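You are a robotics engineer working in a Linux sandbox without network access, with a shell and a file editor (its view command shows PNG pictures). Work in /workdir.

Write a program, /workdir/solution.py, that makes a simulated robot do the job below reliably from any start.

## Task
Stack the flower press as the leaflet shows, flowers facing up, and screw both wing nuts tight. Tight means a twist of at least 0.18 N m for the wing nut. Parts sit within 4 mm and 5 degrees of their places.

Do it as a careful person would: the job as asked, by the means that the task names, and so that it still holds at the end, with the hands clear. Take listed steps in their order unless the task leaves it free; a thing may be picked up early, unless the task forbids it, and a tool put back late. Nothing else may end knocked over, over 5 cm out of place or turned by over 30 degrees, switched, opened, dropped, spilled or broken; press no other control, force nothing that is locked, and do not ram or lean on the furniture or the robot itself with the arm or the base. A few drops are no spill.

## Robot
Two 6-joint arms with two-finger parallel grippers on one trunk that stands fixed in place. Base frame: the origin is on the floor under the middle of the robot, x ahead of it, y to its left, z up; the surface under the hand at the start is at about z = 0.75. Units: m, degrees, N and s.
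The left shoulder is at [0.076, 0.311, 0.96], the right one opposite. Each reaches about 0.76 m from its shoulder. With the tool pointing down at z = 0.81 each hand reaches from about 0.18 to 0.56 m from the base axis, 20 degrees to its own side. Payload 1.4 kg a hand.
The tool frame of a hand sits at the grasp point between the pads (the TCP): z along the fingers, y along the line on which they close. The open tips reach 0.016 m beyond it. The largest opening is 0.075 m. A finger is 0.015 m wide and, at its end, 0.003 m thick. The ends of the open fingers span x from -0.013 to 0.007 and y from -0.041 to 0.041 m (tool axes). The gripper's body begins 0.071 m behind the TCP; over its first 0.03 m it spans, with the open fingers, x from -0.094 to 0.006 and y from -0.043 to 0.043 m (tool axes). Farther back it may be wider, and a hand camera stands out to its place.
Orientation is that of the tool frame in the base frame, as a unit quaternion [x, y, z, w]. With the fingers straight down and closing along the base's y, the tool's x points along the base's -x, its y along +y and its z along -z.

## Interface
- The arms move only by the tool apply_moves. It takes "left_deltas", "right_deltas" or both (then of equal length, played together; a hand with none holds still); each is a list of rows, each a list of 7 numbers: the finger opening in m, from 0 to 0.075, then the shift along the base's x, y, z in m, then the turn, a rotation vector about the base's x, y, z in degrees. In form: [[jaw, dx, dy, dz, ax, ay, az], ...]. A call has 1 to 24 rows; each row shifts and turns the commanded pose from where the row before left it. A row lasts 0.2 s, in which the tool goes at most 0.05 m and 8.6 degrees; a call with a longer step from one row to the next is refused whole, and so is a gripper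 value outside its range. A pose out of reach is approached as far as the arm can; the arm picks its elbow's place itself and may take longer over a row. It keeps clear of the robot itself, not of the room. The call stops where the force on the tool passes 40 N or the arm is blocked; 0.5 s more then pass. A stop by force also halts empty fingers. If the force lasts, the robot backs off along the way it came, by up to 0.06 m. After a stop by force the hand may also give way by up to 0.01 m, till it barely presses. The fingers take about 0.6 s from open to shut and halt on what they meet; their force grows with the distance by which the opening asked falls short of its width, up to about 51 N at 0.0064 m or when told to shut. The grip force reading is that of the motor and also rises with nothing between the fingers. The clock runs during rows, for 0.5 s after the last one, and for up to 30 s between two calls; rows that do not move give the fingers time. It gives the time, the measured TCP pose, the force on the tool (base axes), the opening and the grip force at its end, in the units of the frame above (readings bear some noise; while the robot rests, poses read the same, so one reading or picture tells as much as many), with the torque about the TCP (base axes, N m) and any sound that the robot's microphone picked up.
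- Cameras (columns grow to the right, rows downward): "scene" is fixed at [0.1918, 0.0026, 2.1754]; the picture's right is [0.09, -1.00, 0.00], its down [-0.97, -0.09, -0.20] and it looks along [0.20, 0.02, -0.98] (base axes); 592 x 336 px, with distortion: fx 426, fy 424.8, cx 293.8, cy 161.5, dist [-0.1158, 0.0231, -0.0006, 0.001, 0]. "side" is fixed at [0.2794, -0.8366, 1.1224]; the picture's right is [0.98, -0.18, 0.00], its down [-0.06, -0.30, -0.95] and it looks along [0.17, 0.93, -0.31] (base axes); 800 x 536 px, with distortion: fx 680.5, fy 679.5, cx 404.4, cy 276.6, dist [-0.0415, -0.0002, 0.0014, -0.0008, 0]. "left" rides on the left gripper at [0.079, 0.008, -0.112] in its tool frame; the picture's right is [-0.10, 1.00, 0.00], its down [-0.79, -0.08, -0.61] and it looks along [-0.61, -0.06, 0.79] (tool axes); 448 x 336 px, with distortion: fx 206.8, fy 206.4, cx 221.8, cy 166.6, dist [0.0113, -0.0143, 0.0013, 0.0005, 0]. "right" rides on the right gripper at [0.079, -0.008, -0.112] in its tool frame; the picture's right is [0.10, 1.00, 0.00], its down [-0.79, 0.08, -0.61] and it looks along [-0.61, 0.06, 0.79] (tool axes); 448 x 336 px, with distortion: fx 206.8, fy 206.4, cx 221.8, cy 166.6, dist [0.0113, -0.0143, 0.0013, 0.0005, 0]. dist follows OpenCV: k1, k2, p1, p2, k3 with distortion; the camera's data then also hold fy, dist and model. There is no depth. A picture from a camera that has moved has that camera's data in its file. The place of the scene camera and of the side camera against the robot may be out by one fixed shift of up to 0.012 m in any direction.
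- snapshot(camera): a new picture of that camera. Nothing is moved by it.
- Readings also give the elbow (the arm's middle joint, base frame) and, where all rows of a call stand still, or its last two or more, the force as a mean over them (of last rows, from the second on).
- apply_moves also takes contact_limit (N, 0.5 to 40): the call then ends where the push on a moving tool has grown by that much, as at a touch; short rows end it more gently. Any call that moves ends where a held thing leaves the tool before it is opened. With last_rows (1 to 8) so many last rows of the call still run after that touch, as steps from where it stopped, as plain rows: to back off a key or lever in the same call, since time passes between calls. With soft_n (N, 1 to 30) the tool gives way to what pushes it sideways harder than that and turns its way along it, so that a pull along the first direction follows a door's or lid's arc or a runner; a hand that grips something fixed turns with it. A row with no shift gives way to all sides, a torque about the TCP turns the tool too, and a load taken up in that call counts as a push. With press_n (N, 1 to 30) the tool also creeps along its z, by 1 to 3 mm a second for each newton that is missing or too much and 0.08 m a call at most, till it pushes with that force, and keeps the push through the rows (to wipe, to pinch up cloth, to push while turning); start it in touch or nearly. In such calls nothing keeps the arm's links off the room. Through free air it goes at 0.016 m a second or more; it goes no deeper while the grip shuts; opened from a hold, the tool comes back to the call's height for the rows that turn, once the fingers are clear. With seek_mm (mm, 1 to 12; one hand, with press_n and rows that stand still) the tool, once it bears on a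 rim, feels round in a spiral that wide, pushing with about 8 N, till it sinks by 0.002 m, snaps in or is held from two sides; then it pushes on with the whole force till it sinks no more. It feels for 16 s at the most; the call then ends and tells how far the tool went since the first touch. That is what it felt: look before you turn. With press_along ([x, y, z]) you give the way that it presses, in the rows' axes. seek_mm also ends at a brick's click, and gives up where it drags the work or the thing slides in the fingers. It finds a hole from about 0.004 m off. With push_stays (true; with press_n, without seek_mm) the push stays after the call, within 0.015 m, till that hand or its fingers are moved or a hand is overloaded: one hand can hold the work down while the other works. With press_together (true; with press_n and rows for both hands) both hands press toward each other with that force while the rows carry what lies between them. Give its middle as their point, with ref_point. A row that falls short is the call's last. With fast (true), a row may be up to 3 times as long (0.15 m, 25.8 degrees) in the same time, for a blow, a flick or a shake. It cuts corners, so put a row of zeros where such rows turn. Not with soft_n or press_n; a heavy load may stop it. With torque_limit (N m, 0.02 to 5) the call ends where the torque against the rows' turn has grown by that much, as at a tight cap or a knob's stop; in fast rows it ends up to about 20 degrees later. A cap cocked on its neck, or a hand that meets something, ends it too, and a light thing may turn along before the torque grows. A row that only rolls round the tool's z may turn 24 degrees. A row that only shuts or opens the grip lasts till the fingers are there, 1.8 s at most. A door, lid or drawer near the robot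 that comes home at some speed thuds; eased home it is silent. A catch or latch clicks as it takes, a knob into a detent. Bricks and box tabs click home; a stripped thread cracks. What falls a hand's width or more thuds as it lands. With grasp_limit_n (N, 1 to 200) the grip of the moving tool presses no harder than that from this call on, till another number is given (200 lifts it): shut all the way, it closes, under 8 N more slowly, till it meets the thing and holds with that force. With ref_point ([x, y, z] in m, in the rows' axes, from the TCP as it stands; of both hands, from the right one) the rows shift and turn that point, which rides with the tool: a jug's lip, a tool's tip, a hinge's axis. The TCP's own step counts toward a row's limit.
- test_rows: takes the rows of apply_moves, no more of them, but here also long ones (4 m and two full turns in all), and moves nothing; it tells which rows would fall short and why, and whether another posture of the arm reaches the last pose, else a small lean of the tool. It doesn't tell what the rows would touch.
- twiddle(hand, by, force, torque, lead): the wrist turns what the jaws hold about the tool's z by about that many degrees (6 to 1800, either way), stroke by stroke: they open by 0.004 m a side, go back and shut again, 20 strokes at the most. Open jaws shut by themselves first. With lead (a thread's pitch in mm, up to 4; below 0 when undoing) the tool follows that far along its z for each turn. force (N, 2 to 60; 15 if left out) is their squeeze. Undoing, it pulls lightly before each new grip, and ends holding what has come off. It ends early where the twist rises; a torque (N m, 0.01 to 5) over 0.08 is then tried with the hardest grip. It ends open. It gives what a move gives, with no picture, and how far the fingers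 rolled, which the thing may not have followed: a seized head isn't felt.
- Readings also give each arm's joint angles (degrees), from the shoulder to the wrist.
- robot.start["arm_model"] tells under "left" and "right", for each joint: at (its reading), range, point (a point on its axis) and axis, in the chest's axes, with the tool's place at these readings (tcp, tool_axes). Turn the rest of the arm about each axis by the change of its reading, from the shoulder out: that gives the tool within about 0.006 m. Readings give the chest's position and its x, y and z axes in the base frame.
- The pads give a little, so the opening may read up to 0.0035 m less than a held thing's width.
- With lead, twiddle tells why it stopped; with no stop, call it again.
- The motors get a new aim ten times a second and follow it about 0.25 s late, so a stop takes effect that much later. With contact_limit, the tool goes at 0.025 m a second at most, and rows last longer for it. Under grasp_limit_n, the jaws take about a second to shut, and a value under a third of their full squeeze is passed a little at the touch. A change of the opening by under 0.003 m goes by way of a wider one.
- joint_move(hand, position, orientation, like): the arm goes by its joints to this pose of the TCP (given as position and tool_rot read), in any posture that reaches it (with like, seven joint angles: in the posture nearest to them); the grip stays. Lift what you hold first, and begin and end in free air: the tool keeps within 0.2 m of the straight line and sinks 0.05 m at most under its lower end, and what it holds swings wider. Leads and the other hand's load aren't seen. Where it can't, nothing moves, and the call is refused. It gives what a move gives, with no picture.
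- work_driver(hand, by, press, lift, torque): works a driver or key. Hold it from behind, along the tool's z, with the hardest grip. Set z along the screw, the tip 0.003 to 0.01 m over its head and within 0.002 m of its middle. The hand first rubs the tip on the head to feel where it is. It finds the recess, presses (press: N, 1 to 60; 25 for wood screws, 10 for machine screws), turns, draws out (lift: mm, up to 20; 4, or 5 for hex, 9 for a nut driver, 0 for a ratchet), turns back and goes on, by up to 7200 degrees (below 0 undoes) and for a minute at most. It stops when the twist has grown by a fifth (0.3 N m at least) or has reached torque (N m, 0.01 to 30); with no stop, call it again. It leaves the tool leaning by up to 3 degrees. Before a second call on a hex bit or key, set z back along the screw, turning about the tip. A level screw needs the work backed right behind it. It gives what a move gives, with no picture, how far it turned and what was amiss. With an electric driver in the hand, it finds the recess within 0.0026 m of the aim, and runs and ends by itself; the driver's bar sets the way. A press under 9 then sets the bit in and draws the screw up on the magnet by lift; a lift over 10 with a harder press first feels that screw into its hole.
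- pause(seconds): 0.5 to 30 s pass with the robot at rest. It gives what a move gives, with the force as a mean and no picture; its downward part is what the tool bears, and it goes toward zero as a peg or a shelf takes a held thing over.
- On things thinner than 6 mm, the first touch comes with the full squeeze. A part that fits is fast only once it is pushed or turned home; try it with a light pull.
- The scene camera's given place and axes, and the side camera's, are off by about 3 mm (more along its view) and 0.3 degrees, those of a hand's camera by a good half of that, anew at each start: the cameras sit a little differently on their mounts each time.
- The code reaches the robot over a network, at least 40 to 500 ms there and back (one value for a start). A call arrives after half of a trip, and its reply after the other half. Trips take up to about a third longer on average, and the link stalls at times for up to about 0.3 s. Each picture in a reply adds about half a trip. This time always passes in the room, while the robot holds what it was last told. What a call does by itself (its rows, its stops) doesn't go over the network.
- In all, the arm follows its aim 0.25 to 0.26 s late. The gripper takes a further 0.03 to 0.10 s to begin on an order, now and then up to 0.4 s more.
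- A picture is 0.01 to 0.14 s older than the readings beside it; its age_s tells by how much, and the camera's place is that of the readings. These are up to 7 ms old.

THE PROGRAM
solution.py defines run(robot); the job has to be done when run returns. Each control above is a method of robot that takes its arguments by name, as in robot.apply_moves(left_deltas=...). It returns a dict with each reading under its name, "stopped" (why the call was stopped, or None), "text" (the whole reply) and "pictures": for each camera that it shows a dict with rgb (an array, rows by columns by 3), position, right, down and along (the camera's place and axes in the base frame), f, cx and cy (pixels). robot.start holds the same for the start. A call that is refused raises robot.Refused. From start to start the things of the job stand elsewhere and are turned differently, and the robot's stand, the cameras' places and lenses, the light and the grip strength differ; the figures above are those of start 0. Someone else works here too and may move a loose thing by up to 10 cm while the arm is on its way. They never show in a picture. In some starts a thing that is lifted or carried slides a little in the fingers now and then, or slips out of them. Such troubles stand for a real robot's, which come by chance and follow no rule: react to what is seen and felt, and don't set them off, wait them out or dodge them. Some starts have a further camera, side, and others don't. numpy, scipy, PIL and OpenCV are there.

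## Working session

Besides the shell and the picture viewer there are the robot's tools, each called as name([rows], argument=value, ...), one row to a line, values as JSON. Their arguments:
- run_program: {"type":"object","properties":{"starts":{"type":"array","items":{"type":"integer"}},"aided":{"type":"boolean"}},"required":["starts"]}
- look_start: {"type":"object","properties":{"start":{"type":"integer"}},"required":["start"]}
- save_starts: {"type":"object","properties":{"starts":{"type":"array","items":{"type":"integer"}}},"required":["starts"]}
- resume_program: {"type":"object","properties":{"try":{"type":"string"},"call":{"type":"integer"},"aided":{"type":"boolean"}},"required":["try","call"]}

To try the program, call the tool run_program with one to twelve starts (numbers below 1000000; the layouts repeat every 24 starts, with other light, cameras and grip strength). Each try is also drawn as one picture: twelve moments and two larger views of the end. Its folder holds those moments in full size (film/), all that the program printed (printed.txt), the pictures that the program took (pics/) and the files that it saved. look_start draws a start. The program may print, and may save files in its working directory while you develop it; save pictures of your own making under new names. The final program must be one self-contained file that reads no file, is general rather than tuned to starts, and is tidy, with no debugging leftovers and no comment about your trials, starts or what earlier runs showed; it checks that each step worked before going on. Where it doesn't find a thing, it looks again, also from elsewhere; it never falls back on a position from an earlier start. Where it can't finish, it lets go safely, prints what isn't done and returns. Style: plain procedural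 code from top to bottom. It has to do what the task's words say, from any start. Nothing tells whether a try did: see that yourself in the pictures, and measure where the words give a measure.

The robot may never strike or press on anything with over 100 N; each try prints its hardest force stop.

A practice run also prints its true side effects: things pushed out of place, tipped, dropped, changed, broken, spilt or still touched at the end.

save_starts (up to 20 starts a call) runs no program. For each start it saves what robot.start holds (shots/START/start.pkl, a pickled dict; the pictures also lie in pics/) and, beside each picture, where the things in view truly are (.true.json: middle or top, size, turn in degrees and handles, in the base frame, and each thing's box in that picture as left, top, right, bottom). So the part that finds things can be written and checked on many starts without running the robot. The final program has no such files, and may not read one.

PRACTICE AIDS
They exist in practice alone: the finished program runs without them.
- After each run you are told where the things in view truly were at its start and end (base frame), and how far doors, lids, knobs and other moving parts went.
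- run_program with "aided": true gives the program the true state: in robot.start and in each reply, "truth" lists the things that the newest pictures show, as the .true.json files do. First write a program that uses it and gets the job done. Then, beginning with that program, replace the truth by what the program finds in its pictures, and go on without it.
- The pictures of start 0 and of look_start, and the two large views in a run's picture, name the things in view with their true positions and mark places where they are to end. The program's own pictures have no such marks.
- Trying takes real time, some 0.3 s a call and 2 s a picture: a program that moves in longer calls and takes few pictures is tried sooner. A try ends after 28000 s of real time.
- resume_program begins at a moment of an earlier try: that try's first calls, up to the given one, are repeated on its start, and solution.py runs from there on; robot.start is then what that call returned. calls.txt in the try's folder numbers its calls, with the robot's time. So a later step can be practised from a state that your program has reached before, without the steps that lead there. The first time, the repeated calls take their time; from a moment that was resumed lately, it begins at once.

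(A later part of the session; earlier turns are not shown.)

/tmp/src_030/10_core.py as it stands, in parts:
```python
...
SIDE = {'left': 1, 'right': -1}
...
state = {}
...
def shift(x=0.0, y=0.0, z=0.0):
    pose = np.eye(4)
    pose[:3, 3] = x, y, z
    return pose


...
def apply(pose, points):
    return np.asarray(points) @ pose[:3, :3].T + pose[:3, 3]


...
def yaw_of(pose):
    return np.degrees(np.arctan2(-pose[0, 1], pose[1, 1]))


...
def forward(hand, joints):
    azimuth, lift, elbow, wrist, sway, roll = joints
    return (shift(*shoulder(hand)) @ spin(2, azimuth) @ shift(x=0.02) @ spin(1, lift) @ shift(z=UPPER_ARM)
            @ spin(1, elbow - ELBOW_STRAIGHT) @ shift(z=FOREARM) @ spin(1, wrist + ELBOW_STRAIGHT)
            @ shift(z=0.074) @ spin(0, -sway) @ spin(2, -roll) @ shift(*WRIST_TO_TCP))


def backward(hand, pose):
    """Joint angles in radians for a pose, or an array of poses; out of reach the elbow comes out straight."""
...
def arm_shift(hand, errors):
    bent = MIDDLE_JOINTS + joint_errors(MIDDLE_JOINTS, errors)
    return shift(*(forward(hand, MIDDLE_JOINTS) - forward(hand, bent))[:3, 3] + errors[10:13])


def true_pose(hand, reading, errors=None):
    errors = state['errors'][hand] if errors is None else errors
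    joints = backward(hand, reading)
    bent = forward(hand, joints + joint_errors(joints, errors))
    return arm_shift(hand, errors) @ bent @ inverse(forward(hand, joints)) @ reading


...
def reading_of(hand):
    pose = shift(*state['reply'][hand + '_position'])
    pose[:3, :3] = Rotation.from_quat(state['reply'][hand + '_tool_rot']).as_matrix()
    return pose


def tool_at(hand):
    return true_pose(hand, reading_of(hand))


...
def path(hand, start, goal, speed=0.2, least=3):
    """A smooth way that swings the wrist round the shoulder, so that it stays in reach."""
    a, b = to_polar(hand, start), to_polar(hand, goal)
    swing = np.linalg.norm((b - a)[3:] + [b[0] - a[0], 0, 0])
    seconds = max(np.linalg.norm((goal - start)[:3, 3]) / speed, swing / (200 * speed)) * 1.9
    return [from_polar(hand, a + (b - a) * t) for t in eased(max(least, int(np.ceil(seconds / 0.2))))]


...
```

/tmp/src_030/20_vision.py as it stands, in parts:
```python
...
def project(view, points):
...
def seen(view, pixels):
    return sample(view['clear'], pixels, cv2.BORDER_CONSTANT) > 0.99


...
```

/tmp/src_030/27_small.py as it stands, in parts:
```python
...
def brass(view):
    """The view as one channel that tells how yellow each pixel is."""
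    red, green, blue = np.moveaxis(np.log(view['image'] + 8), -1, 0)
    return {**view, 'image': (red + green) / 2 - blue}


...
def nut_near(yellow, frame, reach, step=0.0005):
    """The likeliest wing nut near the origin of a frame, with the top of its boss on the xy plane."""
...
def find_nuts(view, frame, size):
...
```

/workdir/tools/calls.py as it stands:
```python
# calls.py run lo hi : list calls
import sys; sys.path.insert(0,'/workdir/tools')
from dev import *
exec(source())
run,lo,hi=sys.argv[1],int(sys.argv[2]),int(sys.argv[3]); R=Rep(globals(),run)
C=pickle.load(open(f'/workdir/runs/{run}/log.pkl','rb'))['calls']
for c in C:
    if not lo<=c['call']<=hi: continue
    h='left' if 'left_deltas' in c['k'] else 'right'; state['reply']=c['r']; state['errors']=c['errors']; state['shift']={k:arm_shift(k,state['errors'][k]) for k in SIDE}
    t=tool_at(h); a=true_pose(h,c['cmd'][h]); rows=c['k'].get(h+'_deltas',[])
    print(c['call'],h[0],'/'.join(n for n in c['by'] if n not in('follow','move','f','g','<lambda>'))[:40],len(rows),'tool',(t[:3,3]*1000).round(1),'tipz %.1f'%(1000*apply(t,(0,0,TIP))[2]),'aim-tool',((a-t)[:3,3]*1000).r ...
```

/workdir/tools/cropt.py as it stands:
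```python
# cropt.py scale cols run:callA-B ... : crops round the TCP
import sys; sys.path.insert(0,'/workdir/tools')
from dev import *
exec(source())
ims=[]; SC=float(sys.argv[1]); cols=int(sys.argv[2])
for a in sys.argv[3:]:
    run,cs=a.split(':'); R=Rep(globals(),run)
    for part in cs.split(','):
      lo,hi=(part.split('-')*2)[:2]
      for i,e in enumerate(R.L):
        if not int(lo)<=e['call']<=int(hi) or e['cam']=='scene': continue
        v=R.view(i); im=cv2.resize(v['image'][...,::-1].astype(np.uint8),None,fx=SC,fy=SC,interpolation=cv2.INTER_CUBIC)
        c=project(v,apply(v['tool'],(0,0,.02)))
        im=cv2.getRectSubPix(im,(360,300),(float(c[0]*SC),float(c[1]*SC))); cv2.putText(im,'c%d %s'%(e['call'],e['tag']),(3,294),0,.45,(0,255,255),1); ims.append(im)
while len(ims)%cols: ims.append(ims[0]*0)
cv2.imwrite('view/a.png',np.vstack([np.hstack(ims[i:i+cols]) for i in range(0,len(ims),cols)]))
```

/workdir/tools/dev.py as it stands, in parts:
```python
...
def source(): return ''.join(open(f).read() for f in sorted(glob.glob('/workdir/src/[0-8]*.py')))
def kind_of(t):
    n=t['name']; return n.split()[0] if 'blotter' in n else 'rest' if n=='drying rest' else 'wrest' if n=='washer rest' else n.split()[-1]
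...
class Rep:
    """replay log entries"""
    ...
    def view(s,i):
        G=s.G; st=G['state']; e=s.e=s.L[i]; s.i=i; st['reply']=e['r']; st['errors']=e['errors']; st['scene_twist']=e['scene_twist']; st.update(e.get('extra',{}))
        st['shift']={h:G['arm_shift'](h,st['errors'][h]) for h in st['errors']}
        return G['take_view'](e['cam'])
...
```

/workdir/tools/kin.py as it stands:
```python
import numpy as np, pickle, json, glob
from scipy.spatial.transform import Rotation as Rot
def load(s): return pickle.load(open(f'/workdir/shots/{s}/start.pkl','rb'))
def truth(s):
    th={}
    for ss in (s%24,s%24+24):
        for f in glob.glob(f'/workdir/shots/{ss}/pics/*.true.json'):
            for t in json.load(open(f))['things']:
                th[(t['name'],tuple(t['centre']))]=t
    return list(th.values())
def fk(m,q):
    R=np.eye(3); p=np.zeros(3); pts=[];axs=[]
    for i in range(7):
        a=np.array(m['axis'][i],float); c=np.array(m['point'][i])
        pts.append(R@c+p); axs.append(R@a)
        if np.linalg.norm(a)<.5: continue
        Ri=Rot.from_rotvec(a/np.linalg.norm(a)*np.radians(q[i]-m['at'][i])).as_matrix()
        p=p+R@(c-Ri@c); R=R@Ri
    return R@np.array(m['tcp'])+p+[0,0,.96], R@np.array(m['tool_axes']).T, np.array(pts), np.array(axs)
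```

```bash
cd /workdir; cat > tools/joints.py <<'E'
import sys; sys.path.insert(0,'/workdir/tools')
from dev import *
exec(source())
run,lo,hi=sys.argv[1],int(sys.argv[2]),int(sys.argv[3]); R=Rep(globals(),run)
C=pickle.load(open(f'/workdir/runs/{run}/log.pkl','rb'))['calls']
for c in C:
    if not lo<=c['call']<=hi: continue
    h='left' if 'left_deltas' in c['k'] else 'right'; state['reply']=r=c['r']
    print(c['call'],h[0],'/'.join(n for n in c['by'] if n not in('follow','move','f','g','<lambda>'))[:24],len(c['k'].get(h+'_deltas',[])),'pos',(reading_of(h)[:3,3]*1000).round().astype(int),'cmd-',((c['cmd'][h]-reading_of(h))[:3,3]*1000).round().astype(int),'q',np.round(r[h+'_joint angles']).astype(int),'want',np.degrees(backward(h,c['cmd'][h])).round().astype(int),'F',r[h+'_wrist_force'],(r['stopped'] or '')[:20])
E
python3 tools/joints.py 030_start3 470 490; echo; python3 tools/joints.py 030_start4 480 488;echo;  python3 tools/joints.py 030_start5 514 522; python3 tools/joints.py 030_start3 624 626
```

```text
470 r travel/park/sweep_views/ 24 pos [ 334 -440  952] cmd- [-166  -30   39] q [-24   7   0 102  60  89 -28] want [-51  -9 110  77  -2  24] F [-1.1, 0.9, -1.4] 
471 r travel/park/sweep_views/ 12 pos [ 170 -473  988] cmd- [-2  2  3] q [-51  -8   0 110  76  92 -25] want [-51  -9 110  77  -2  24] F [1.5, -0.3, 1.6] 
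472 l travel/sweep_views/sweep 24 pos [421 221 884] cmd- [ -43 -203   11] q [ 0 52  0 63 88 71 42] want [-41  51  50  80   0   0] F [1.8, -0.4, -0.6] 
473 l travel/sweep_views/sweep 18 pos [391  80 892] cmd- [-13 -61   4] q [27 54  0 51 87 78 15] want [-41  51  50  80   0   0] F [-0.5, -0.7, -0.4] 
475 l travel/view_of/look_clos 11 pos [357 184 831] cmd- [-13 -60   4] q [ 13  31   0 103  50  76  10] want [-32  23 110  39   0   0] F [0.1, -0.4, 0.8] 
477 l travel/view_of/look_clos 11 pos [360 185 832] cmd- [-12 -62   3] q [ 12  31   0 103  50  76   9] want [-32  24 109  40   0   0] F [0.1, -0.4, -1.1] 
479 l travel/pick_small/pick_s 22 pos [345 195 816] cmd- [-12 -62   3] q [  5  22   0 122  35  75  62] want [-25  28 109  46   0  51] F [0.2, 0.0, 1.2] 
481 l touch_down/touch_down/pi 4 pos [345 194 790] cmd- [-11 -61   4] q [  5  26   0 124  30  75  62] want [-25  31 110  41   0  51] F [-0.8, 0.1, 0.8] 
482 l steer/trim/touch_down/to 14 pos [338 145 788] cmd- [-13 -61   5] q [ 21  31   0 113  38  86  54] want [-40  39  97  50  11  42] F [-0.4, 0.6, 0.1] 
483 l steer/trim/touch_down/to 4 pos [334 136 789] cmd- [-12 -61   5] q [ 24  31   0 111  40  89  52] want [-43  41  94  52  14  40] F [1.3, -0.4, 0.4] 
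484 l steer/trim/touch_down/to 4 pos [333 134 789] cmd- [-12 -61   6] q [ 25  32   0 110  40  90  51] want [-43  41  93  53  14  40] F [-0.1, 1.3, 0.2] 
485 l touch_down/touch_down/pi 4 pos [333 134 777] cmd- [-12 -61   3] q [ 25  33   0 111  38  90  51] want [-43  43  94  50  14  40] F [0.1, 0.4, 0.2] 
486 l touch_down/touch_down/pi 4 pos [334 133 771] cmd- [-12 -60   4] q [ 25  34   0 111  37  90  51] want [-43  43  95  49  14  40] F [-0.3, -0.1, 0.6] 
487 l touch_down/touch_down/pi 4 pos [334 133 770] cmd- [-13 -60  -2] q [ 25  34   0 111  37  90  51] want [-43  44  95  48  14  40] F [-1.4, 1.4, 4.4] 
488 l pick_small/pick_small/pu 18 pos [345 195 803] cmd- [-12 -62   8] q [  5  25   0 122  33  75  61] want [-25  29 109  44   0  51] F [0.5, 0.2, -0.8] 
490 l recover/recover/run/run/ 24 pos [355 249 798] cmd- [-10 -54   4] q [-12  25   0 130  25  63  72] want [ -5  25 122  34 -15  61] F [0.1, -0.9, 1.1] 

480 r travel/park/sweep_views/ 24 pos [ 182 -474  985] cmd- [-9 -1  3] q [-52  -7   0 109  75  88 -25] want [-54  -8 109  76   2  22] F [-1.4, 1.0, -1.4] 
481 r travel/park/sweep_views/ 5 pos [ 172 -476  990] cmd- [ 1  2 -2] q [-55  -7   0 109  76  88 -23] want [-54  -8 109  76   2  22] F [0.4, 0.7, 0.4] 
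482 l travel/sweep_views/sweep 24 pos [344   8 882] cmd- [34 -1 13] q [33 56  0 53 88 70 48] want [-43  50  52  78   1   0] F [-0.7, 0.4, -0.7] 
483 l travel/sweep_views/sweep 8 pos [344   5 885] cmd- [34  2 11] q [34 56  0 52 88 70 46] want [-43  50  52  78   1   0] F [-1.0, 1.2, -1.1] 
485 l travel/view_of/look_clos 8 pos [401  -4 829] cmd- [33  2  8] q [30 62  0 51 73 69 46] want [-40  53  59  57   2   0] F [-2.0, 1.1, 0.5] 
487 l travel/park/view_of/look 24 pos [213 447 957] cmd- [-41  14  33] q [-56  16   0 101  86  80  18] want [ 49  -8 110  78   1 -21] F [2.1, 1.2, 0.8] stopped in row 23 (l
488 l recover/recover/run/run/ 3 pos [213 447 957] cmd- [0 0 0] q [-56  16   0 101  86  80  18] want [ 56  16 101  86 -10  18] F [0.6, -0.1, -0.1] 

514 r travel/park/view_of/look 24 pos [ 244 -464  968] cmd- [-67  -5  22] q [-37   2   0 106  72  90 -29] want [-51  -6 108  77   0  21] F [1.7, -3.0, 1.1] 
515 r travel/park/view_of/look 10 pos [ 180 -471  988] cmd- [-3  2  1] q [-51  -6   0 108  77  90 -21] want [-51  -6 108  77   0  21] F [1.3, -0.1, 0.5] 
516 l travel/view_of/look_clos 24 pos [367  -2 877] cmd- [  0   0 -43] q [44 44  0 67 64 86 -6] want [-44  45  74  55  -3  -6] F [-2.6, 2.3, -0.3] 
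517 l travel/view_of/look_clos 6 pos [367  -2 836] cmd- [-1  1 -3] q [44 46  0 73 56 86 -6] want [-44  45  74  55  -3  -6] F [0.8, 0.3, 0.3] 
519 l travel/pick_small/pick_s 23 pos [350   8 824] cmd- [ 0  3 -2] q [40 48  0 74 63 87 48] want [-39  48  74  63  -3  48] F [-0.1, -0.6, 0.4] 
521 l recover/recover/run/run/ 3 pos [349   7 823] cmd- [1 1 1] q [40 48  0 74 63 87 48] want [-39  48  73  63  -3  48] F [0.4, -1.6, -0.3] 
522 l set_jaw/recover/recover/ 1 pos [350   6 824] cmd- [0 1 0] q [40 48  0 73 63 87 48] want [-39  48  73  63  -3  48] F [3.5, -4.1, -0.3] 
625 l recover/recover/run/run/ 24 pos [ 431  551 1008] cmd- [-86 -23 -12] q [-50  49   0  40  90  51  37] want [ 51  33  63  88 -25  12] F [1.4, 2.3, 0.5] stopped in row 24 (l
626 l set_jaw/recover/recover/ 1 pos [ 431  551 1008] cmd- [0 0 0] q [-50  49   0  40  90  51  37] want [ 50  49  41  90 -39  37] F [1.3, 0.7, 0.3] 
```

```bash
cd /workdir; cat > tools/lim.py <<'E'
# rows whose joints leave the range
import sys; sys.path.insert(0,'/workdir/tools')
from dev import *
exec(source())
for run in sys.argv[1:]:
    R=Rep(globals(),run); C=pickle.load(open(f'/workdir/runs/{run}/log.pkl','rb'))['calls']; cmd={}; print('==',run); last={}
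    for n,c in enumerate(C):
        h='left' if 'left_deltas' in c['k'] else 'right'; rows=c['k'][h+'_deltas']
        if h in cmd:
            p=cmd[h].copy(); Q=[]; far=0
            for r in rows:
                p[:3,3]+=r[1:4]; p[:3,:3]=Rotation.from_rotvec(np.radians(r[4:].astype(float))).as_matrix()@p[:3,:3]; q=backward(h,p); Q.append(np.degrees(q)); far=max(far,np.linalg.norm((forward(h,q)-p)[:3,3]))
            Q=np.array(Q); lo,hi=Q.min(0),Q.max(0)
            state['reply']=c['r']
            if hi[3]>86 or lo[3]<-86 or np.abs(Q[:,4]).max()>86 or np.abs(Q[:,5]).max()>116 or lo[2]<22 or hi[2]>165 or far>.0005:
                print(c['call'],h[0],'/'.join(n for n in c['by'] if n not in('follow','move','f','g','<lambda>'))[:36],lo.round().astype(int),hi.round().astype(int),'far %.1f'%(far*1e3),((p-reading_of(h))[:3,3]*1e3).round(),(c['r']['stopped'] or '')[:10])
            cmd[h]=p
        else: cmd[h]=c['cmd'][h].copy()
        if c['r']['stopped']: state['reply']=c['r']; cmd[h]=reading_of(h)
E
python3 tools/lim.py 030_start{0,1,2,3,4,5} | cut -c1-170 | awk '/==/{n=0} n++<9'; grep -m3 -n "short\|reach" runs/030_start3/calls.txt | cut -c1-300; sed -n 472,473p runs/030_start3/calls.txt | cut -c1-300
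```

```text
== 030_start0
733 l travel/sweep_views/sweep/look_for/pu [-30  51  49  53 -44  29] [ 2 56 73 90 -4 94] far 0.0 [3. 1. 5.] 
734 l travel/sweep_views/sweep/look_for/pu [-43  50  50  78  -3   4] [-32  53  53  87   1  25] far 0.0 [2. 1. 5.] 
1614 r steer/trim/touch_down/touch_down/ont [29 69 22 85 11 88] [29 71 25 86 11 88] far 0.0 [0. 7. 5.] 
1644 r peck/find_bolt/onto_bolt/put_on_nut/ [29 67 22 77 11 88] [29 72 34 85 11 89] far 0.0 [ 3.  8. -4.] 
1646 r peck/find_bolt/onto_bolt/put_on_nut/ [29 67 20 78 11 88] [29 73 31 86 11 89] far 0.0 [ 3.  8. -4.] 
1648 r peck/find_bolt/onto_bolt/put_on_nut/ [29 67 20 78 11 88] [29 73 31 86 11 89] far 0.0 [ 3.  8. -4.] 
1650 r peck/find_bolt/onto_bolt/put_on_nut/ [29 67 21 77 11 89] [29 72 32 86 11 89] far 0.0 [ 2.  7. -4.] 
1712 r steer/trim/touch_down/touch_down/ont [29 70 22 85 11 88] [29 70 24 86 11 89] far 0.0 [1. 8. 7.] 
== 030_start1
== 030_start2
499 l travel/sweep_views/sweep/look_for/pu [-30  50  52  62 -43  20] [ 8 53 76 89 -3 75] far 0.0 [ 2. -0.  1.] 
== 030_start3
163 l travel/watch_far_bolt/lay_on_bolts/s [ 27  -5  75  66 -43 -19] [ 49  52 108  86   1  69] far 0.0 [ 0. -2. -2.] 
247 l travel/watch_far_bolt/lay_on_bolts/s [ 27  -5  75  66 -43 -19] [ 49  53 108  86   1  69] far 0.0 [ 1. -2. -1.] 
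331 l travel/watch_far_bolt/lay_on_bolts/s [ 27  -5  75  66 -43 -19] [ 49  53 108  86   1  69] far 0.0 [ 0. -2. -1.] 
472 l travel/sweep_views/sweep/look_for/pu [-15  49  55  66 -43  27] [28 52 80 90 -8 70] far 0.0 [-13. -61.   7.] 
473 l travel/sweep_views/sweep/look_for/pu [-41  51  50  80  -6   0] [-19  52  54  89   0  24] far 0.0 [-13. -61.   4.] 
626 l set_jaw/recover/recover/run/run/<mod [ 50  49  41  90 -39  37] [ 50  49  41  90 -39  37] far 0.0 [ 0. -0.  0.] 
627 l recover/recover/run/run/<module>/_ru [ 50  49  41  90 -39  37] [ 50  49  41  90 -39  37] far 0.0 [-0. -0.  0.] 
631 l travel/park/survey/find_base/run [ 49  -5  41  80 -39 -19] [ 50  49 108  91   0  37] far 0.0 [-252.  -92.  -13.] 
== 030_start4
482 l travel/sweep_views/sweep/look_for/pu [-42  52  48  58 -44   6] [-26  57  69  91   1  83] far 0.0 [28.  8. 12.] 
488 l recover/recover/run/run/<module>/_ru [ 56  16 101  86 -10  18] [ 56  16 101  86 -10  18] far 0.0 [-0.  0.  0.] 
489 l set_jaw/recover/recover/run/run/<mod [ 56  16 101  86 -10  18] [ 56  16 101  86 -10  18] far 0.0 [-0.  0.  0.] 
490 l recover/recover/run/run/<module>/_ru [ 56  16 101  86 -10  18] [ 56  16 101  86 -10  18] far 0.0 [-0.  0.  0.] 
494 l travel/park/survey/find_base/run [ 49  -8 101  78 -10 -21] [ 56  15 110  86   2  18] far 0.0 [1. 0. 1.] 
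== 030_start5
472 1036.3 s apply_moves
473 1040.7 s apply_moves
```

```bash
cd /workdir; python3 tools/cropt.py 2.2 4 030_start5:518,520,536,552,560 030_start1:720-743,746,766 ; sed -n '/^\[719 /,/^\[752 /p' runs/030_start1/say.txt | cut -c1-150; python3 tools/calls.py 030_start1 720 728 | cut -c1-170;  python3 tools/calls.py 030_start1 747 751 | cut -c1-170
```

```text
[719 1530s]  ring-tip [0.9, 0.9, 7.0] fit 0.77 held [4.6, 1.0, 9.5] lag [2.1, -2.7, 22.2]
[719 1530s] TROUBLE the washer does not go on the bolt
[742 1578s] small left washer ('0.94', [467.3, 106.7, 752.0], -18, [-0.7, -1.3, -5.0, 53.0])
[744 1581s] small left washer ('0.99', [466.1, 108.6, 757.0], -14, [-1.9, 0.6, 0.0, 57.0])
[744 1581s] pick left [10.  0.  0.]
[746 1586s] small left washer ('1.35', [465.3, 109.8, 757.0], -14, [-2.7, 1.8, 0.0, 57.0])
[751 1594s] TROUBLE the fingers do not touch at the height they should
[764 1620s] small left washer ('1.52', [465.8, 108.1, 757.0], -18, [-2.2, 0.1, 0.0, 53.0])
[764 1620s] pick left [7. 0. 0.]
[766 1623s] small left washer ('1.37', [465.8, 110.1, 757.0], -14, [-2.2, 2.1, 0.0, 57.0])
[770 1630s] TROUBLE the fingers do not touch at the height they should
[783 1656s] small left washer ('1.53', [462.2, 108.3, 764.0], -14, [-5.8, 0.3, 7.0, 57.0])
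[783 1656s] pick left [10.  0.  0.]
[785 1660s] small left washer ('1.36', [464.7, 107.8, 757.0], -18, [-3.3, -0.2, 0.0, 53.0])
[790 1668s] TROUBLE the fingers do not touch at the height they should
[804 1695s] small left washer ('0.99', [465.3, 107.2, 757.0], -14, [-2.7, -0.8, 0.0, 57.0])
[804 1695s] pick left [10.  0.  0.]
[806 1700s] small left washer ('1.39', [465.6, 109.9, 757.0], -18, [-2.4, 1.9, 0.0, 53.0])
[812 1710s] TROUBLE the fingers do not touch at the height they should
[825 1736s] small left washer ('1.54', [466.3, 108.4, 757.0], -18, [-1.7, -0.6, 0.0, 53.0])
[825 1736s] pick left [7. 0. 0.]
[827 1739s] small left washer ('1.39', [465.8, 110.4, 757.0], -14, [-2.2, 1.4, 0.0, 57.0])
[831 1746s] TROUBLE the fingers do not touch at the height they should
720 l rise/recover/recover/run/run 6 tool [365.2 163.5 848.8] tipz 832.8 aim-tool [0.6 1.1 0.6] yaw -92.6 [-1.1  0.1] w 0.0175 F [1.1, 1.0, -0.9] 
721 l travel/put_down/recover/recover/run 24 tool [453.7 119.1 862.8] tipz 846.8 aim-tool [ 10.9   0.9 -59.2] yaw -16.6 [0.4 0. ] w 0.0174 F [8.1, -3.5, -0.1] 
722 l travel/put_down/recover/recover/run 12 tool [463.  114.8 808. ] tipz 792.0 aim-tool [ 1.6  5.3 -4.5] yaw -10.2 [ 0. -0.] w 0.0174 F [-2.6, 1.1, 0.3] 
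723 l touch_down/touch_down/put_down/recover/r 4 tool [463.7 114.9 802.9] tipz 786.9 aim-tool [ 0.9  5.1 -5.4] yaw -10.2 [0.1 0. ] w 0.0174 F [-1.3, 0.5, 1.1] 
724 l steer/trim/touch_down/touch_down/put_dow 4 tool [464.  119.6 793.7] tipz 777.7 aim-tool [ 1.2  4.5 -3.7] yaw -9.5 [ 0.  -0.3] w 0.0174 F [-0.5, -0.2, 0.8] 
725 l touch_down/touch_down/put_down/recover/r 4 tool [465.2 119.2 785.6] tipz 769.6 aim-tool [ 0.1  4.9 -9.6] yaw -9.7 [ 0.3 -0.3] w 0.0174 F [-0.4, -0.5, 0.9] 
726 l touch_down/touch_down/put_down/recover/r 4 tool [465.1 119.  785.3] tipz 769.3 aim-tool [  0.2   5.1 -15.3] yaw -9.7 [ 0.3 -0.3] w 0.0174 F [0.8, -0.1, 3.6] 
727 l recover/recover/run/run/<module>/_run_co 4 tool [464.  116.  788.3] tipz 772.3 aim-tool [ 1.   3.1 -3. ] yaw -9.7 [ 0.1 -0.1] w 0.0177 F [-7.8, 3.5, 0.5] 
728 l set_jaw/recover/recover/run/run/<module> 1 tool [464.7 115.  788.5] tipz 772.5 aim-tool [ 0.3  4.  -3.1] yaw -9.8 [ 0.4 -0.1] w 0.0316 F [0.2, -1.0, 0.1] 
747 l touch_down/touch_down/pick_small/pick_sm 4 tool [463.6 103.8 801.2] tipz 785.2 aim-tool [ 0.8  6.3 -6.2] yaw -14.2 [0.2 0. ] w 0.0306 F [-0.7, -0.9, 0.1] 
748 l steer/trim/touch_down/touch_down/pick_sm 4 tool [463.6 108.4 791.9] tipz 775.9 aim-tool [ 1.4  6.7 -5.1] yaw -13.9 [0.1 0.2] w 0.0306 F [0.5, -0.7, 0.3] 
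749 l steer/trim/touch_down/touch_down/pick_sm 4 tool [464.2 110.1 789.5] tipz 773.5 aim-tool [ 1.4  6.3 -3.5] yaw -13.8 [-0.1  0.2] w 0.0306 F [-6.4, 3.4, 0.5] 
750 l touch_down/touch_down/pick_small/pick_sm 4 tool [464.7 109.8 785.2] tipz 769.2 aim-tool [  0.9   6.6 -13.2] yaw -13.9 [0.1 0.2] w 0.0306 F [2.0, -0.8, 3.6] 
751 l touch_down/touch_down/pick_small/pick_sm 4 tool [464.7 109.8 784.9] tipz 768.9 aim-tool [  0.9   6.6 -18.9] yaw -13.9 [0.1 0.2] w 0.0306 F [2.4, -1.8, 6.9] 
```

View /workdir/view/a.png

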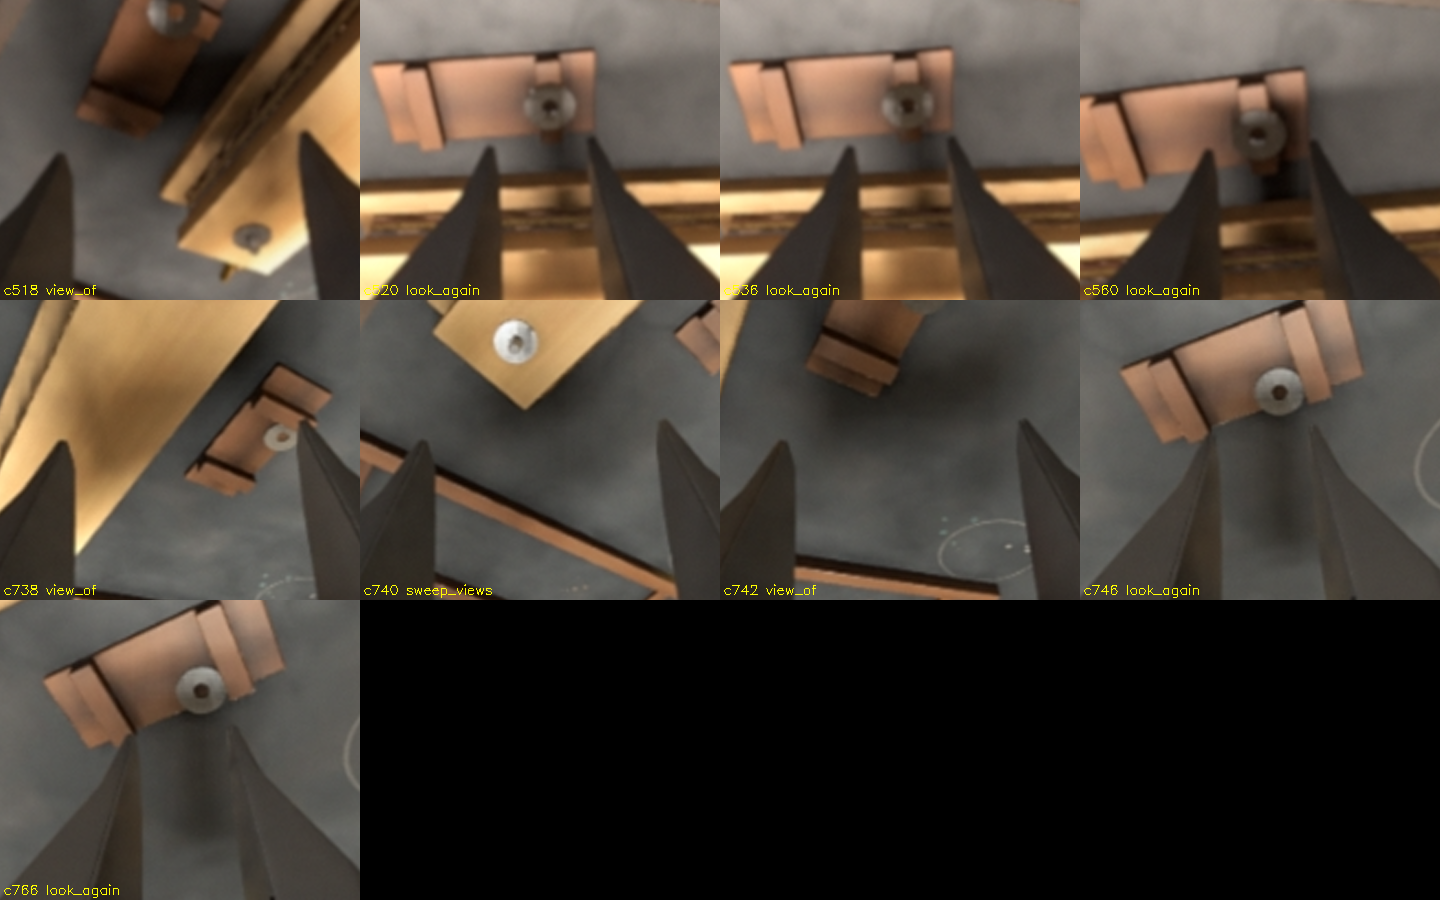

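```bash
cd /workdir; grep -E "small .* nut" runs/030_start2/say.txt | head -14 | cut -c1-130; cat > /tmp/t.py <<'E'
import sys; sys.path.insert(0,'/workdir/tools')
from dev import *
exec(source())
R=Rep(globals(),'030_start2'); ims=[]
for i,e in enumerate(R.L):
    if e['cam']=='scene' or not e['truth'] or not(45<e['call']<100 or 914<e['call']<950): continue
    for t in e['truth']:
        if kind_of(t)=='nut' and t['centre'][1]<-.05 and t['centre'][2]<.77:
            v=R.view(i); p=np.array([*t['centre'][:2],.758]); c=project(v,p)
            if not seen(v,c[None,None])[0,0]: continue
            f=nut_near(brass(v),shift(*p),.012); S=[round(float(x['fit']),2) for x in find_nuts(v,shift(.52,0,.758),(.66,1.2)) if np.linalg.norm(x['at'][:3,3]-p)<.02]
            print(e['call'],e['tag'],t['centre'],t['size'],'%.2f'%f['fit'],S)
            ims.append(np.vstack([cv2.resize(cv2.getRectSubPix(x,(70,70),tuple(map(float,c))),None,fx=3,fy=3,interpolation=cv2.INTER_CUBIC) for x in(v['image'][...,::-1].astype(np.uint8),np.dstack([np.clip(brass(v)['image']*200,0,255).astype(np.uint8)]*3))]))
cv2.imwrite('view/a.png',np.hstack(ims[:7]))
E
python3 /tmp/t.py
```

```text
[60 183s] small left nut ('0.88', [648.5, 124.0, 758.0], 54, [1.5, 2.0, -8.5, 2.0])
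[76 228s] small right nut None
[588 1391s] small left nut ('0.89', [648.5, 125.0, 758.0], 48, [1.5, 3.0, -8.5, -4.0])
[594 1410s] small left nut ('0.87', [646.5, 122.0, 758.0], 54, [-0.5, 0.0, -8.5, 2.0])
[601 1422s] small left nut ('0.88', [649.5, 123.5, 758.0], 36, [0.5, 0.5, -8.5, 2.0])
[622 1474s] small right nut ('0.92', [476.0, -137.4, 758.0], 150, [-0.0, 0.6, -8.5, -2.0])
[624 1480s] small right nut ('0.93', [478.0, -139.4, 758.0], 150, [2.0, -1.4, -8.5, -2.0])
[631 1492s] small right nut ('0.91', [478.0, -138.4, 758.0], 156, [2.0, -0.4, -8.5, 4.0])
[942 2259s] small left nut None
[974 2344s] small left nut None
[989 2391s] small left nut None
[1021 2476s] small left nut None
[1065 2600s] small left nut None
[1073 2623s] small right nut None
58 sweep_views [0.361, -0.105, 0.758] [0.033, 0.014, 0.017] 0.79 [0.79]
70 sweep_views [0.361, -0.105, 0.758] [0.033, 0.014, 0.017] 0.47 []
74 sweep_views [0.361, -0.105, 0.758] [0.033, 0.014, 0.017] 0.89 [0.89]
76 view_of [0.431, -0.073, 0.758] [0.033, 0.014, 0.017] 0.93 [0.93]
95 look_at [0.431, -0.073, 0.758] [0.033, 0.014, 0.017] 0.90 [0.91]
919 sweep_views [0.431, -0.073, 0.758] [0.033, 0.014, 0.017] 0.59 [0.59]
921 sweep_views [0.431, -0.073, 0.758] [0.033, 0.014, 0.017] 0.37 []
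929 sweep_views [0.431, -0.073, 0.758] [0.033, 0.014, 0.017] 0.71 [0.71]
933 sweep_views [0.431, -0.073, 0.758] [0.033, 0.014, 0.017] 0.71 [0.71, 0.47]
```

View /workdir/view/a.png

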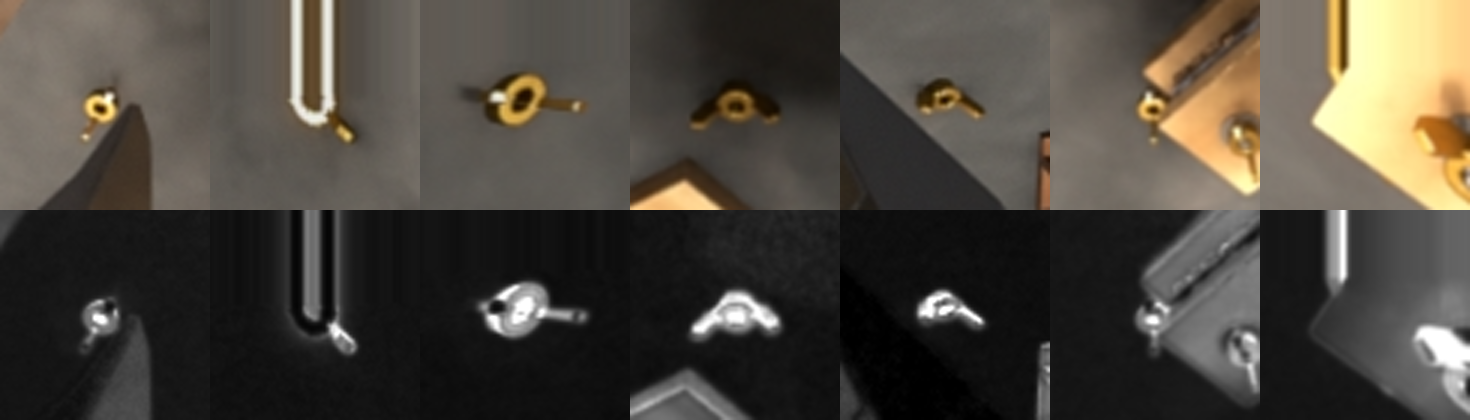

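```bash
cd /workdir; grep -E "stroke|tight " runs/030_start2/say.txt | tail -9 | sed 's/\], \[/];[/g' | cut -c1-520; grep -E "stroke|tight " runs/030_start4/say.txt | cut -c1-330 | sed -n '11,14p;24,30p'
```

```text
[784 1910s] stroke False z [816.8, 812.7, 805.0] yaw -89 M [0.06, 0.07, 0.09] F [2.3, 0.4, 11.3] w 0.0127 [([0.476, 0.055, 0.778], -103.0), ([0.457, -0.028, 0.806], -61.0)]
[796 1945s] stroke True z [817.8, 817.5, 805.0] yaw -83 M [0.08, 0.04, -0.07] F [-2.1, -2.0, 0.3] w 0.0123 [([0.476, 0.055, 0.778], -103.0), ([0.457, -0.028, 0.805], 118.0)]
[800 1951s] tight False [0.04, 0.25, 0.18] F [2.1, 1.2, 25.0] [([0.473, 0.054, 0.778], -102.0), ([0.456, -0.029, 0.805], -63.0)]
[814 1982s] stroke True z [816.4, 816.7, 805.0] yaw 89 M [-0.18, 0.31, -0.04] F [4.9, 4.8, 2.1] w 0.0127 [([0.474, 0.055, 0.778], -102.0), ([0.456, -0.029, 0.805], -63.0)]
[861 2056s] tight False [0.01, 0.17, 0.19, 0.19, 0.23, 0.28, 0.29, 0.27, 0.35, 0.31, 0.29, 0.24, 0.22, 0.15, 0.08, 0.01, 0.03, 0.05, 0.12, 0.07, 0.09, 0.1, 0.07, 0.07, 0.09, 0.07, 0.13, 0.09, 0.11, 0.15, 0.11, 0.19, 0.06, 0.08, 0.11, 0.14, 0.15, 0.14, 0.14, 0.15, 0.2, 0.17, 0.11, 0.17, 0.16, 0.17] F [0.9, 0.6, 24.6] [([0.469, 0.055, 0.778], -100.0), ([0.455, -0.029, 0.804], 145.0)]
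[881 2104s] stroke True z [815.3, 815.8, 805.0] yaw -71 M [0.04, 0.03, -0.06] F [-3.5, -2.8, 1.0] w 0.0126 [([0.467, 0.053, 0.778], -101.0), ([0.452, -0.031, 0.805], 144.0)]
[888 2115s] tight False [0.04, 0.2, 0.19, 0.12, 0.09, 0.28] F [2.3, 1.1, 24.9] [([0.461, 0.052, 0.778], -97.0), ([0.451, -0.032, 0.805], 148.0)]
[901 2155s] stroke True z [817.8, 818.9, 805.0] yaw -66 M [0.0, 0.08, -0.11] F [-2.3, -1.8, 0.3] w 0.0125 [([0.461, 0.052, 0.778], -97.0), ([0.451, -0.032, 0.805], 148.0)]
[910 2169s] tight True [0.02, 0.0, -0.12, -0.05, 0.04, 0.24, 0.54, 0.75] F [1.8, -0.2, 24.3] [([0.455, 0.052, 0.778], -93.0), ([0.452, -0.033, 0.805], 152.0)]
[765 1566s] stroke False z [816.1, 813.9, 805.0] yaw -89 M [-0.05, 0.31, 0.08] F [4.5, 1.4, 10.7] w 0.0126 [([0.36, -0.19, 0.778], -94.0), ([0.355, -0.274, 0.806], 102.0)]
[778 1597s] stroke False z [816.7, 814.2, 805.0] yaw -89 M [-0.33, -0.01, 0.11] F [3.1, 1.8, 12.3] w 0.0126 [([0.359, -0.19, 0.778], -94.0), ([0.353, -0.275, 0.805], -91.0)]
[791 1623s] stroke True z [816.0, 816.5, 805.0] yaw 67 M [-0.01, 0.06, -0.08] F [1.1, -1.2, 0.3] w 0.0127 [([0.358, -0.191, 0.778], -95.0), ([0.351, -0.275, 0.805], 105.0)]
[811 1648s] tight True [-0.05, 0.08, 0.0, 0.03, 0.07, 0.14, 0.17, 0.17, 0.2, 0.2, 0.23, 0.22, 0.29, 0.27, 0.35, 0.36, 0.37, 0.38, 0.44] F [-1.1, 1.7, 24.7] [([0.358, -0.192, 0.778], -95.0), ([0.351, -0.276, 0.805], 29.0)]
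[991 2064s] stroke False z [817.1, 814.2, 805.0] yaw -89 M [-0.15, 0.02, 0.07] F [1.8, 0.6, 13.2] w 0.0126 [([0.346, -0.201, 0.778], -90.0), ([0.345, -0.116, 0.806], 122.0), ([0.346, -0.286, 0.805], 34.0)]
[1003 2092s] stroke False z [816.5, 813.4, 805.0] yaw -89 M [-0.08, 0.04, 0.1] F [-2.0, -1.4, 11.0] w 0.0126 [([0.344, -0.202, 0.778], -89.0), ([0.342, -0.117, 0.806], -57.0), ([0.345, -0.287, 0.805], 35.0)]
[1015 2122s] stroke False z [816.4, 813.4, 805.0] yaw -88 M [-0.1, 0.12, 0.05] F [1.9, 1.3, 12.1] w 0.0126 [([0.343, -0.203, 0.778], -89.0), ([0.341, -0.118, 0.805], 123.0), ([0.345, -0.288, 0.805], 35.0)]
[1027 2146s] stroke True z [816.7, 817.0, 805.0] yaw 85 M [-0.06, -0.16, -0.03] F [1.6, 2.6, 1.8] w 0.0124 [([0.341, -0.204, 0.778], -88.0), ([0.338, -0.119, 0.805], -55.0), ([0.344, -0.289, 0.805], 36.0)]
[1045 2168s] tight True [-0.05, 0.06, 0.12, 0.12, 0.1, 0.09, 0.05, 0.06, 0.16, 0.19, 0.21, 0.25, 0.25, 0.32, 0.35, 0.4, 0.42] F [-0.6, 1.4, 23.8] [([0.347, -0.204, 0.778], -84.0), ([0.338, -0.119, 0.805], -100.0), ([0.355, -0.289, 0.805], 39.0)]
[1068 2211s] stroke True z [816.7, 817.3, 805.0] yaw 35 M [-0.02, 0.0, -0.06] F [0.7, -0.2, -0.5] w 0.0125 [([0.347, -0.204, 0.778], -84.0), ([0.338, -0.12, 0.805], -100.0), ([0.355, -0.289, 0.805], 39.0)]
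[1078 2224s] tight True [0.0, 0.17, 0.17, 0.11, 0.05, 0.08, 0.27, 0.47, 0.52] F [0.2, 0.3, 24.7] [([0.341, -0.206, 0.778], -79.0), ([0.324, -0.123, 0.805], -95.0), ([0.357, -0.29, 0.805], 40.0)]
```

```bash
cd /workdir; python3 - <<'E'
import sys; sys.path.insert(0,'/workdir/tools')
from dev import *
exec(source())
run='030_start2'; R=Rep(globals(),run); C=pickle.load(open(f'/workdir/runs/{run}/log.pkl','rb'))['calls']
for c in C:
    if 811<=c['call']<=836 or 898<=c['call']<=912 or 856<=c['call']<=864:
        h='right'; state['reply']=r=c['r']; state['errors']=c['errors']; state['shift']={k:arm_shift(k,state['errors'][k]) for k in SIDE}; t=tool_at(h)
        print(c['call'],c['by'][1][:7],c['by'][2][:7],(apply(t,(0,0,.012))*1e3).round(1),'yaw %.1f'%yaw_of(t),'aim %.1f'%yaw_of(true_pose(h,c['cmd'][h])),'w',r[h+'_width'],'M',r[h+'_moment'],'F',r[h+'_wrist_force'],np.round(r[h+'_joint angles'][3:]).astype(int))
E
python3 tools/cropt.py 4 4 030_start2:786-915
```

```text
811 move steer [454.6 -28.6 804.8] yaw 126.8 aim 126.5 w 0.0298 M [0.0, 0.02, 0.0] F [-0.8, -0.6, 0.5] [ 67  59  86 -89]
812 set_jaw close_o [455.1 -27.9 804.4] yaw 126.8 aim 126.5 w 0.0127 M [0.1, -0.16, 0.01] F [-0.2, 0.3, 0.3] [ 66  59  86 -89]
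813 bear_on stroke [453.2 -27.6 801.3] yaw 126.9 aim 126.6 w 0.0127 M [-0.05, 0.11, -0.01] F [0.5, -0.4, 12.8] [ 68  58  86 -89]
814 stroke stroke [459.3 -27.  804.7] yaw 123.6 aim -55.0 w 0.0127 M [-0.18, 0.31, -0.04] F [4.9, 4.8, 2.1] [ 66  58  87 -86]
815 bear_on tighten [454.  -28.2 796.2] yaw 123.7 aim 122.9 w 0.0127 M [-0.09, 0.08, 0.01] F [2.5, 1.8, 25.7] [ 67  58  86 -86]
816 tighten tighten [453.2 -27.6 796.1] yaw 121.5 aim 118.7 w 0.0127 M [-0.15, 0.16, 0.17] F [2.2, 1.3, 25.2] [ 66  58  86 -84]
817 tighten tighten [453.8 -28.1 796.2] yaw 118.1 aim 114.7 w 0.0127 M [-0.19, 0.16, 0.19] F [1.2, 0.3, 24.5] [ 66  57  86 -80]
818 tighten tighten [454.  -28.2 796.2] yaw 114.2 aim 110.6 w 0.0127 M [-0.18, 0.19, 0.19] F [0.0, -0.6, 24.8] [ 65  57  86 -77]
819 tighten tighten [454.3 -28.2 796.2] yaw 110.6 aim 106.5 w 0.0127 M [-0.1, 0.08, 0.23] F [-1.1, -1.4, 24.7] [ 65  57  86 -73]
820 tighten tighten [454.5 -28.7 795.9] yaw 106.8 aim 102.4 w 0.0127 M [-0.16, 0.14, 0.28] F [-0.4, -0.3, 24.6] [ 64  57  86 -69]
821 tighten tighten [454.7 -28.5 795.9] yaw 102.8 aim 98.4 w 0.0127 M [-0.16, 0.19, 0.29] F [1.8, 0.6, 26.2] [ 64  57  87 -65]
822 tighten tighten [455.  -28.1 795.8] yaw 99.0 aim 94.3 w 0.0128 M [-0.15, 0.23, 0.27] F [2.6, 0.3, 25.8] [ 63  56  87 -62]
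823 tighten tighten [454.9 -28.4 795.7] yaw 95.3 aim 90.3 w 0.0128 M [-0.16, 0.2, 0.35] F [0.6, -0.1, 25.2] [ 63  57  87 -58]
824 tighten tighten [455.1 -28.4 795.5] yaw 91.4 aim 86.3 w 0.0127 M [-0.14, 0.25, 0.31] F [1.9, 0.0, 25.4] [ 62  56  87 -54]
825 tighten tighten [455.  -28.2 795.4] yaw 86.8 aim 82.4 w 0.0127 M [-0.15, 0.25, 0.29] F [0.5, -1.0, 25.0] [ 62  56  88 -50]
826 tighten tighten [455.4 -28.4 795.4] yaw 82.9 aim 78.4 w 0.0127 M [-0.2, 0.2, 0.24] F [2.4, 1.6, 25.4] [ 61  56  88 -46]
827 tighten tighten [455.4 -28.4 795.2] yaw 78.3 aim 74.5 w 0.0126 M [-0.14, 0.21, 0.22] F [-1.1, 0.4, 25.6] [ 61  56  88 -42]
828 tighten tighten [455.5 -28.4 795. ] yaw 73.9 aim 70.6 w 0.0125 M [-0.11, 0.19, 0.15] F [1.8, 0.7, 26.7] [ 61  55  88 -38]
829 tighten tighten [455.4 -28.1 794.9] yaw 69.3 aim 66.7 w 0.012 M [-0.06, 0.21, 0.08] F [1.8, 0.6, 26.8] [ 60  55  88 -33]
830 tighten tighten [455.3 -28.6 794.5] yaw 65.4 aim 62.8 w 0.012 M [-0.05, 0.15, 0.01] F [0.4, 0.3, 25.4] [ 60  55  88 -30]
831 tighten tighten [455.3 -28.5 794.5] yaw 61.2 aim 58.9 w 0.012 M [-0.03, 0.08, 0.03] F [-0.3, -0.6, 24.8] [ 60  55  88 -26]
832 tighten tighten [455.1 -28.3 794.5] yaw 57.3 aim 55.0 w 0.012 M [-0.04, 0.21, 0.05] F [0.7, -0.2, 23.8] [ 60  55  89 -22]
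833 tighten tighten [455.1 -28.4 794.5] yaw 53.4 aim 51.2 w 0.012 M [-0.05, 0.27, 0.12] F [1.0, 0.5, 24.0] [ 60  55  89 -18]
834 tighten tighten [455.4 -28.8 794.7] yaw 49.3 aim 47.4 w 0.012 M [-0.02, 0.08, 0.07] F [-0.4, -0.1, 24.8] [ 60  55  90 -14]
835 tighten tighten [455.2 -28.3 794.8] yaw 45.5 aim 43.5 w 0.012 M [-0.02, 0.09, 0.09] F [-0.9, -0.9, 25.3] [ 60  55  90 -11]
836 tighten tighten [455.1 -28.3 794.6] yaw 41.4 aim 39.7 w 0.012 M [-0.02, 0.19, 0.1] F [1.3, 0.9, 24.1] [60 55 90 -7]
856 tighten tighten [453.3 -32.2 793.8] yaw -37.4 aim -38.5 w 0.012 M [-0.37, 0.09, 0.17] F [1.4, 1.6, 24.8] [68 54 98 69]
857 tighten tighten [453.  -32.4 793.9] yaw -41.3 aim -42.5 w 0.012 M [-0.43, 0.2, 0.11] F [2.9, 1.5, 24.7] [69 54 98 73]
858 tighten tighten [452.6 -32.8 793.7] yaw -45.4 aim -46.6 w 0.012 M [-0.44, 0.2, 0.17] F [1.4, 0.3, 25.2] [70 54 98 77]
859 tighten tighten [452.1 -32.4 793.8] yaw -49.8 aim -50.7 w 0.012 M [-0.32, 0.23, 0.16] F [1.4, 0.6, 24.7] [70 55 98 81]
860 tighten tighten [451.6 -32.2 793.8] yaw -53.7 aim -54.8 w 0.012 M [-0.36, 0.28, 0.17] F [0.9, 0.6, 24.6] [71 55 98 85]
862 bear_on release [454.6 -29.8 801.6] yaw -53.8 aim -53.7 w 0.0121 M [-0.43, 0.36, -0.04] F [2.9, 1.9, 3.2] [74 51 99 86]
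863 set_jaw release [458.3 -26.4 801.5] yaw -54.0 aim -53.7 w 0.0502 M [-0.05, 0.12, 0.07] F [-1.4, -2.1, 3.8] [74 50 99 86]
864 take_nu screw_d [450.8 -31.3 818.5] yaw 96.4 aim 126.2 w 0.0501 M [-0.02, -0.03, -0.05] F [1.1, 1.3, -0.5] [ 61  61  86 -59]
898 move steer [449.3 -30.2 806. ] yaw -30.1 aim -30.0 w 0.0301 M [-0.04, 0.06, 0.02] F [0.3, 1.0, 0.1] [65 57 96 62]
899 set_jaw close_o [449.2 -31.1 805.9] yaw -30.1 aim -30.0 w 0.0125 M [-0.05, 0.01, 0.03] F [0.2, 1.1, 0.5] [65 57 96 61]
900 bear_on stroke [448.  -31.4 802.9] yaw -30.0 aim -29.9 w 0.0125 M [-0.02, -0.05, 0.02] F [-1.7, -1.8, 11.4] [65 58 96 61]
901 stroke stroke [448.6 -31.4 807. ] yaw -31.0 aim -55.0 w 0.0125 M [0.0, 0.08, -0.11] F [-2.3, -1.8, 0.3] [65 58 96 62]
902 bear_on tighten [445.5 -33.4 798.6] yaw -31.2 aim -30.0 w 0.0125 M [-0.08, -0.12, 0.02] F [-0.8, 0.2, 24.4] [66 58 96 63]
903 tighten tighten [445.2 -33.  798.5] yaw -34.2 aim -33.5 w 0.0124 M [0.03, -0.15, 0.0] F [-1.0, -0.3, 24.0] [66 58 96 66]
904 tighten tighten [445.3 -32.1 798.4] yaw -38.1 aim -37.0 w 0.0122 M [-0.01, -0.14, -0.12] F [0.2, 1.4, 24.2] [66 58 96 70]
905 tighten tighten [445.  -32.  798.3] yaw -41.4 aim -40.6 w 0.0116 M [-0.06, -0.11, -0.05] F [-0.4, -0.2, 24.9] [66 58 96 73]
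906 tighten tighten [444.7 -32.  798.4] yaw -44.1 aim -44.1 w 0.012 M [-0.15, -0.08, 0.04] F [-0.3, 0.9, 25.1] [67 58 96 75]
907 tighten tighten [444.6 -31.7 798.3] yaw -46.2 aim -47.7 w 0.0119 M [-0.07, 0.02, 0.24] F [1.7, 1.3, 26.6] [67 58 96 77]
908 tighten tighten [444.2 -31.6 798.2] yaw -48.4 aim -51.2 w 0.012 M [0.16, -0.02, 0.54] F [2.9, 0.4, 25.1] [68 58 96 80]
909 tighten tighten [444.3 -31.9 798.2] yaw -49.9 aim -54.8 w 0.0119 M [0.21, -0.19, 0.75] F [1.8, -0.2, 24.3] [69 58 96 81]
911 bear_on release [448.8 -29.8 805.1] yaw -49.2 aim -49.9 w 0.0119 M [0.08, -0.29, 0.27] F [-4.5, -3.4, 2.5] [68 58 96 80]
912 set_jaw release [446.5 -30.5 799.2] yaw -49.2 aim -49.9 w 0.0499 M [0.0, -0.03, 0.06] F [-0.4, -0.7, 2.3] [68 58 96 80]
```

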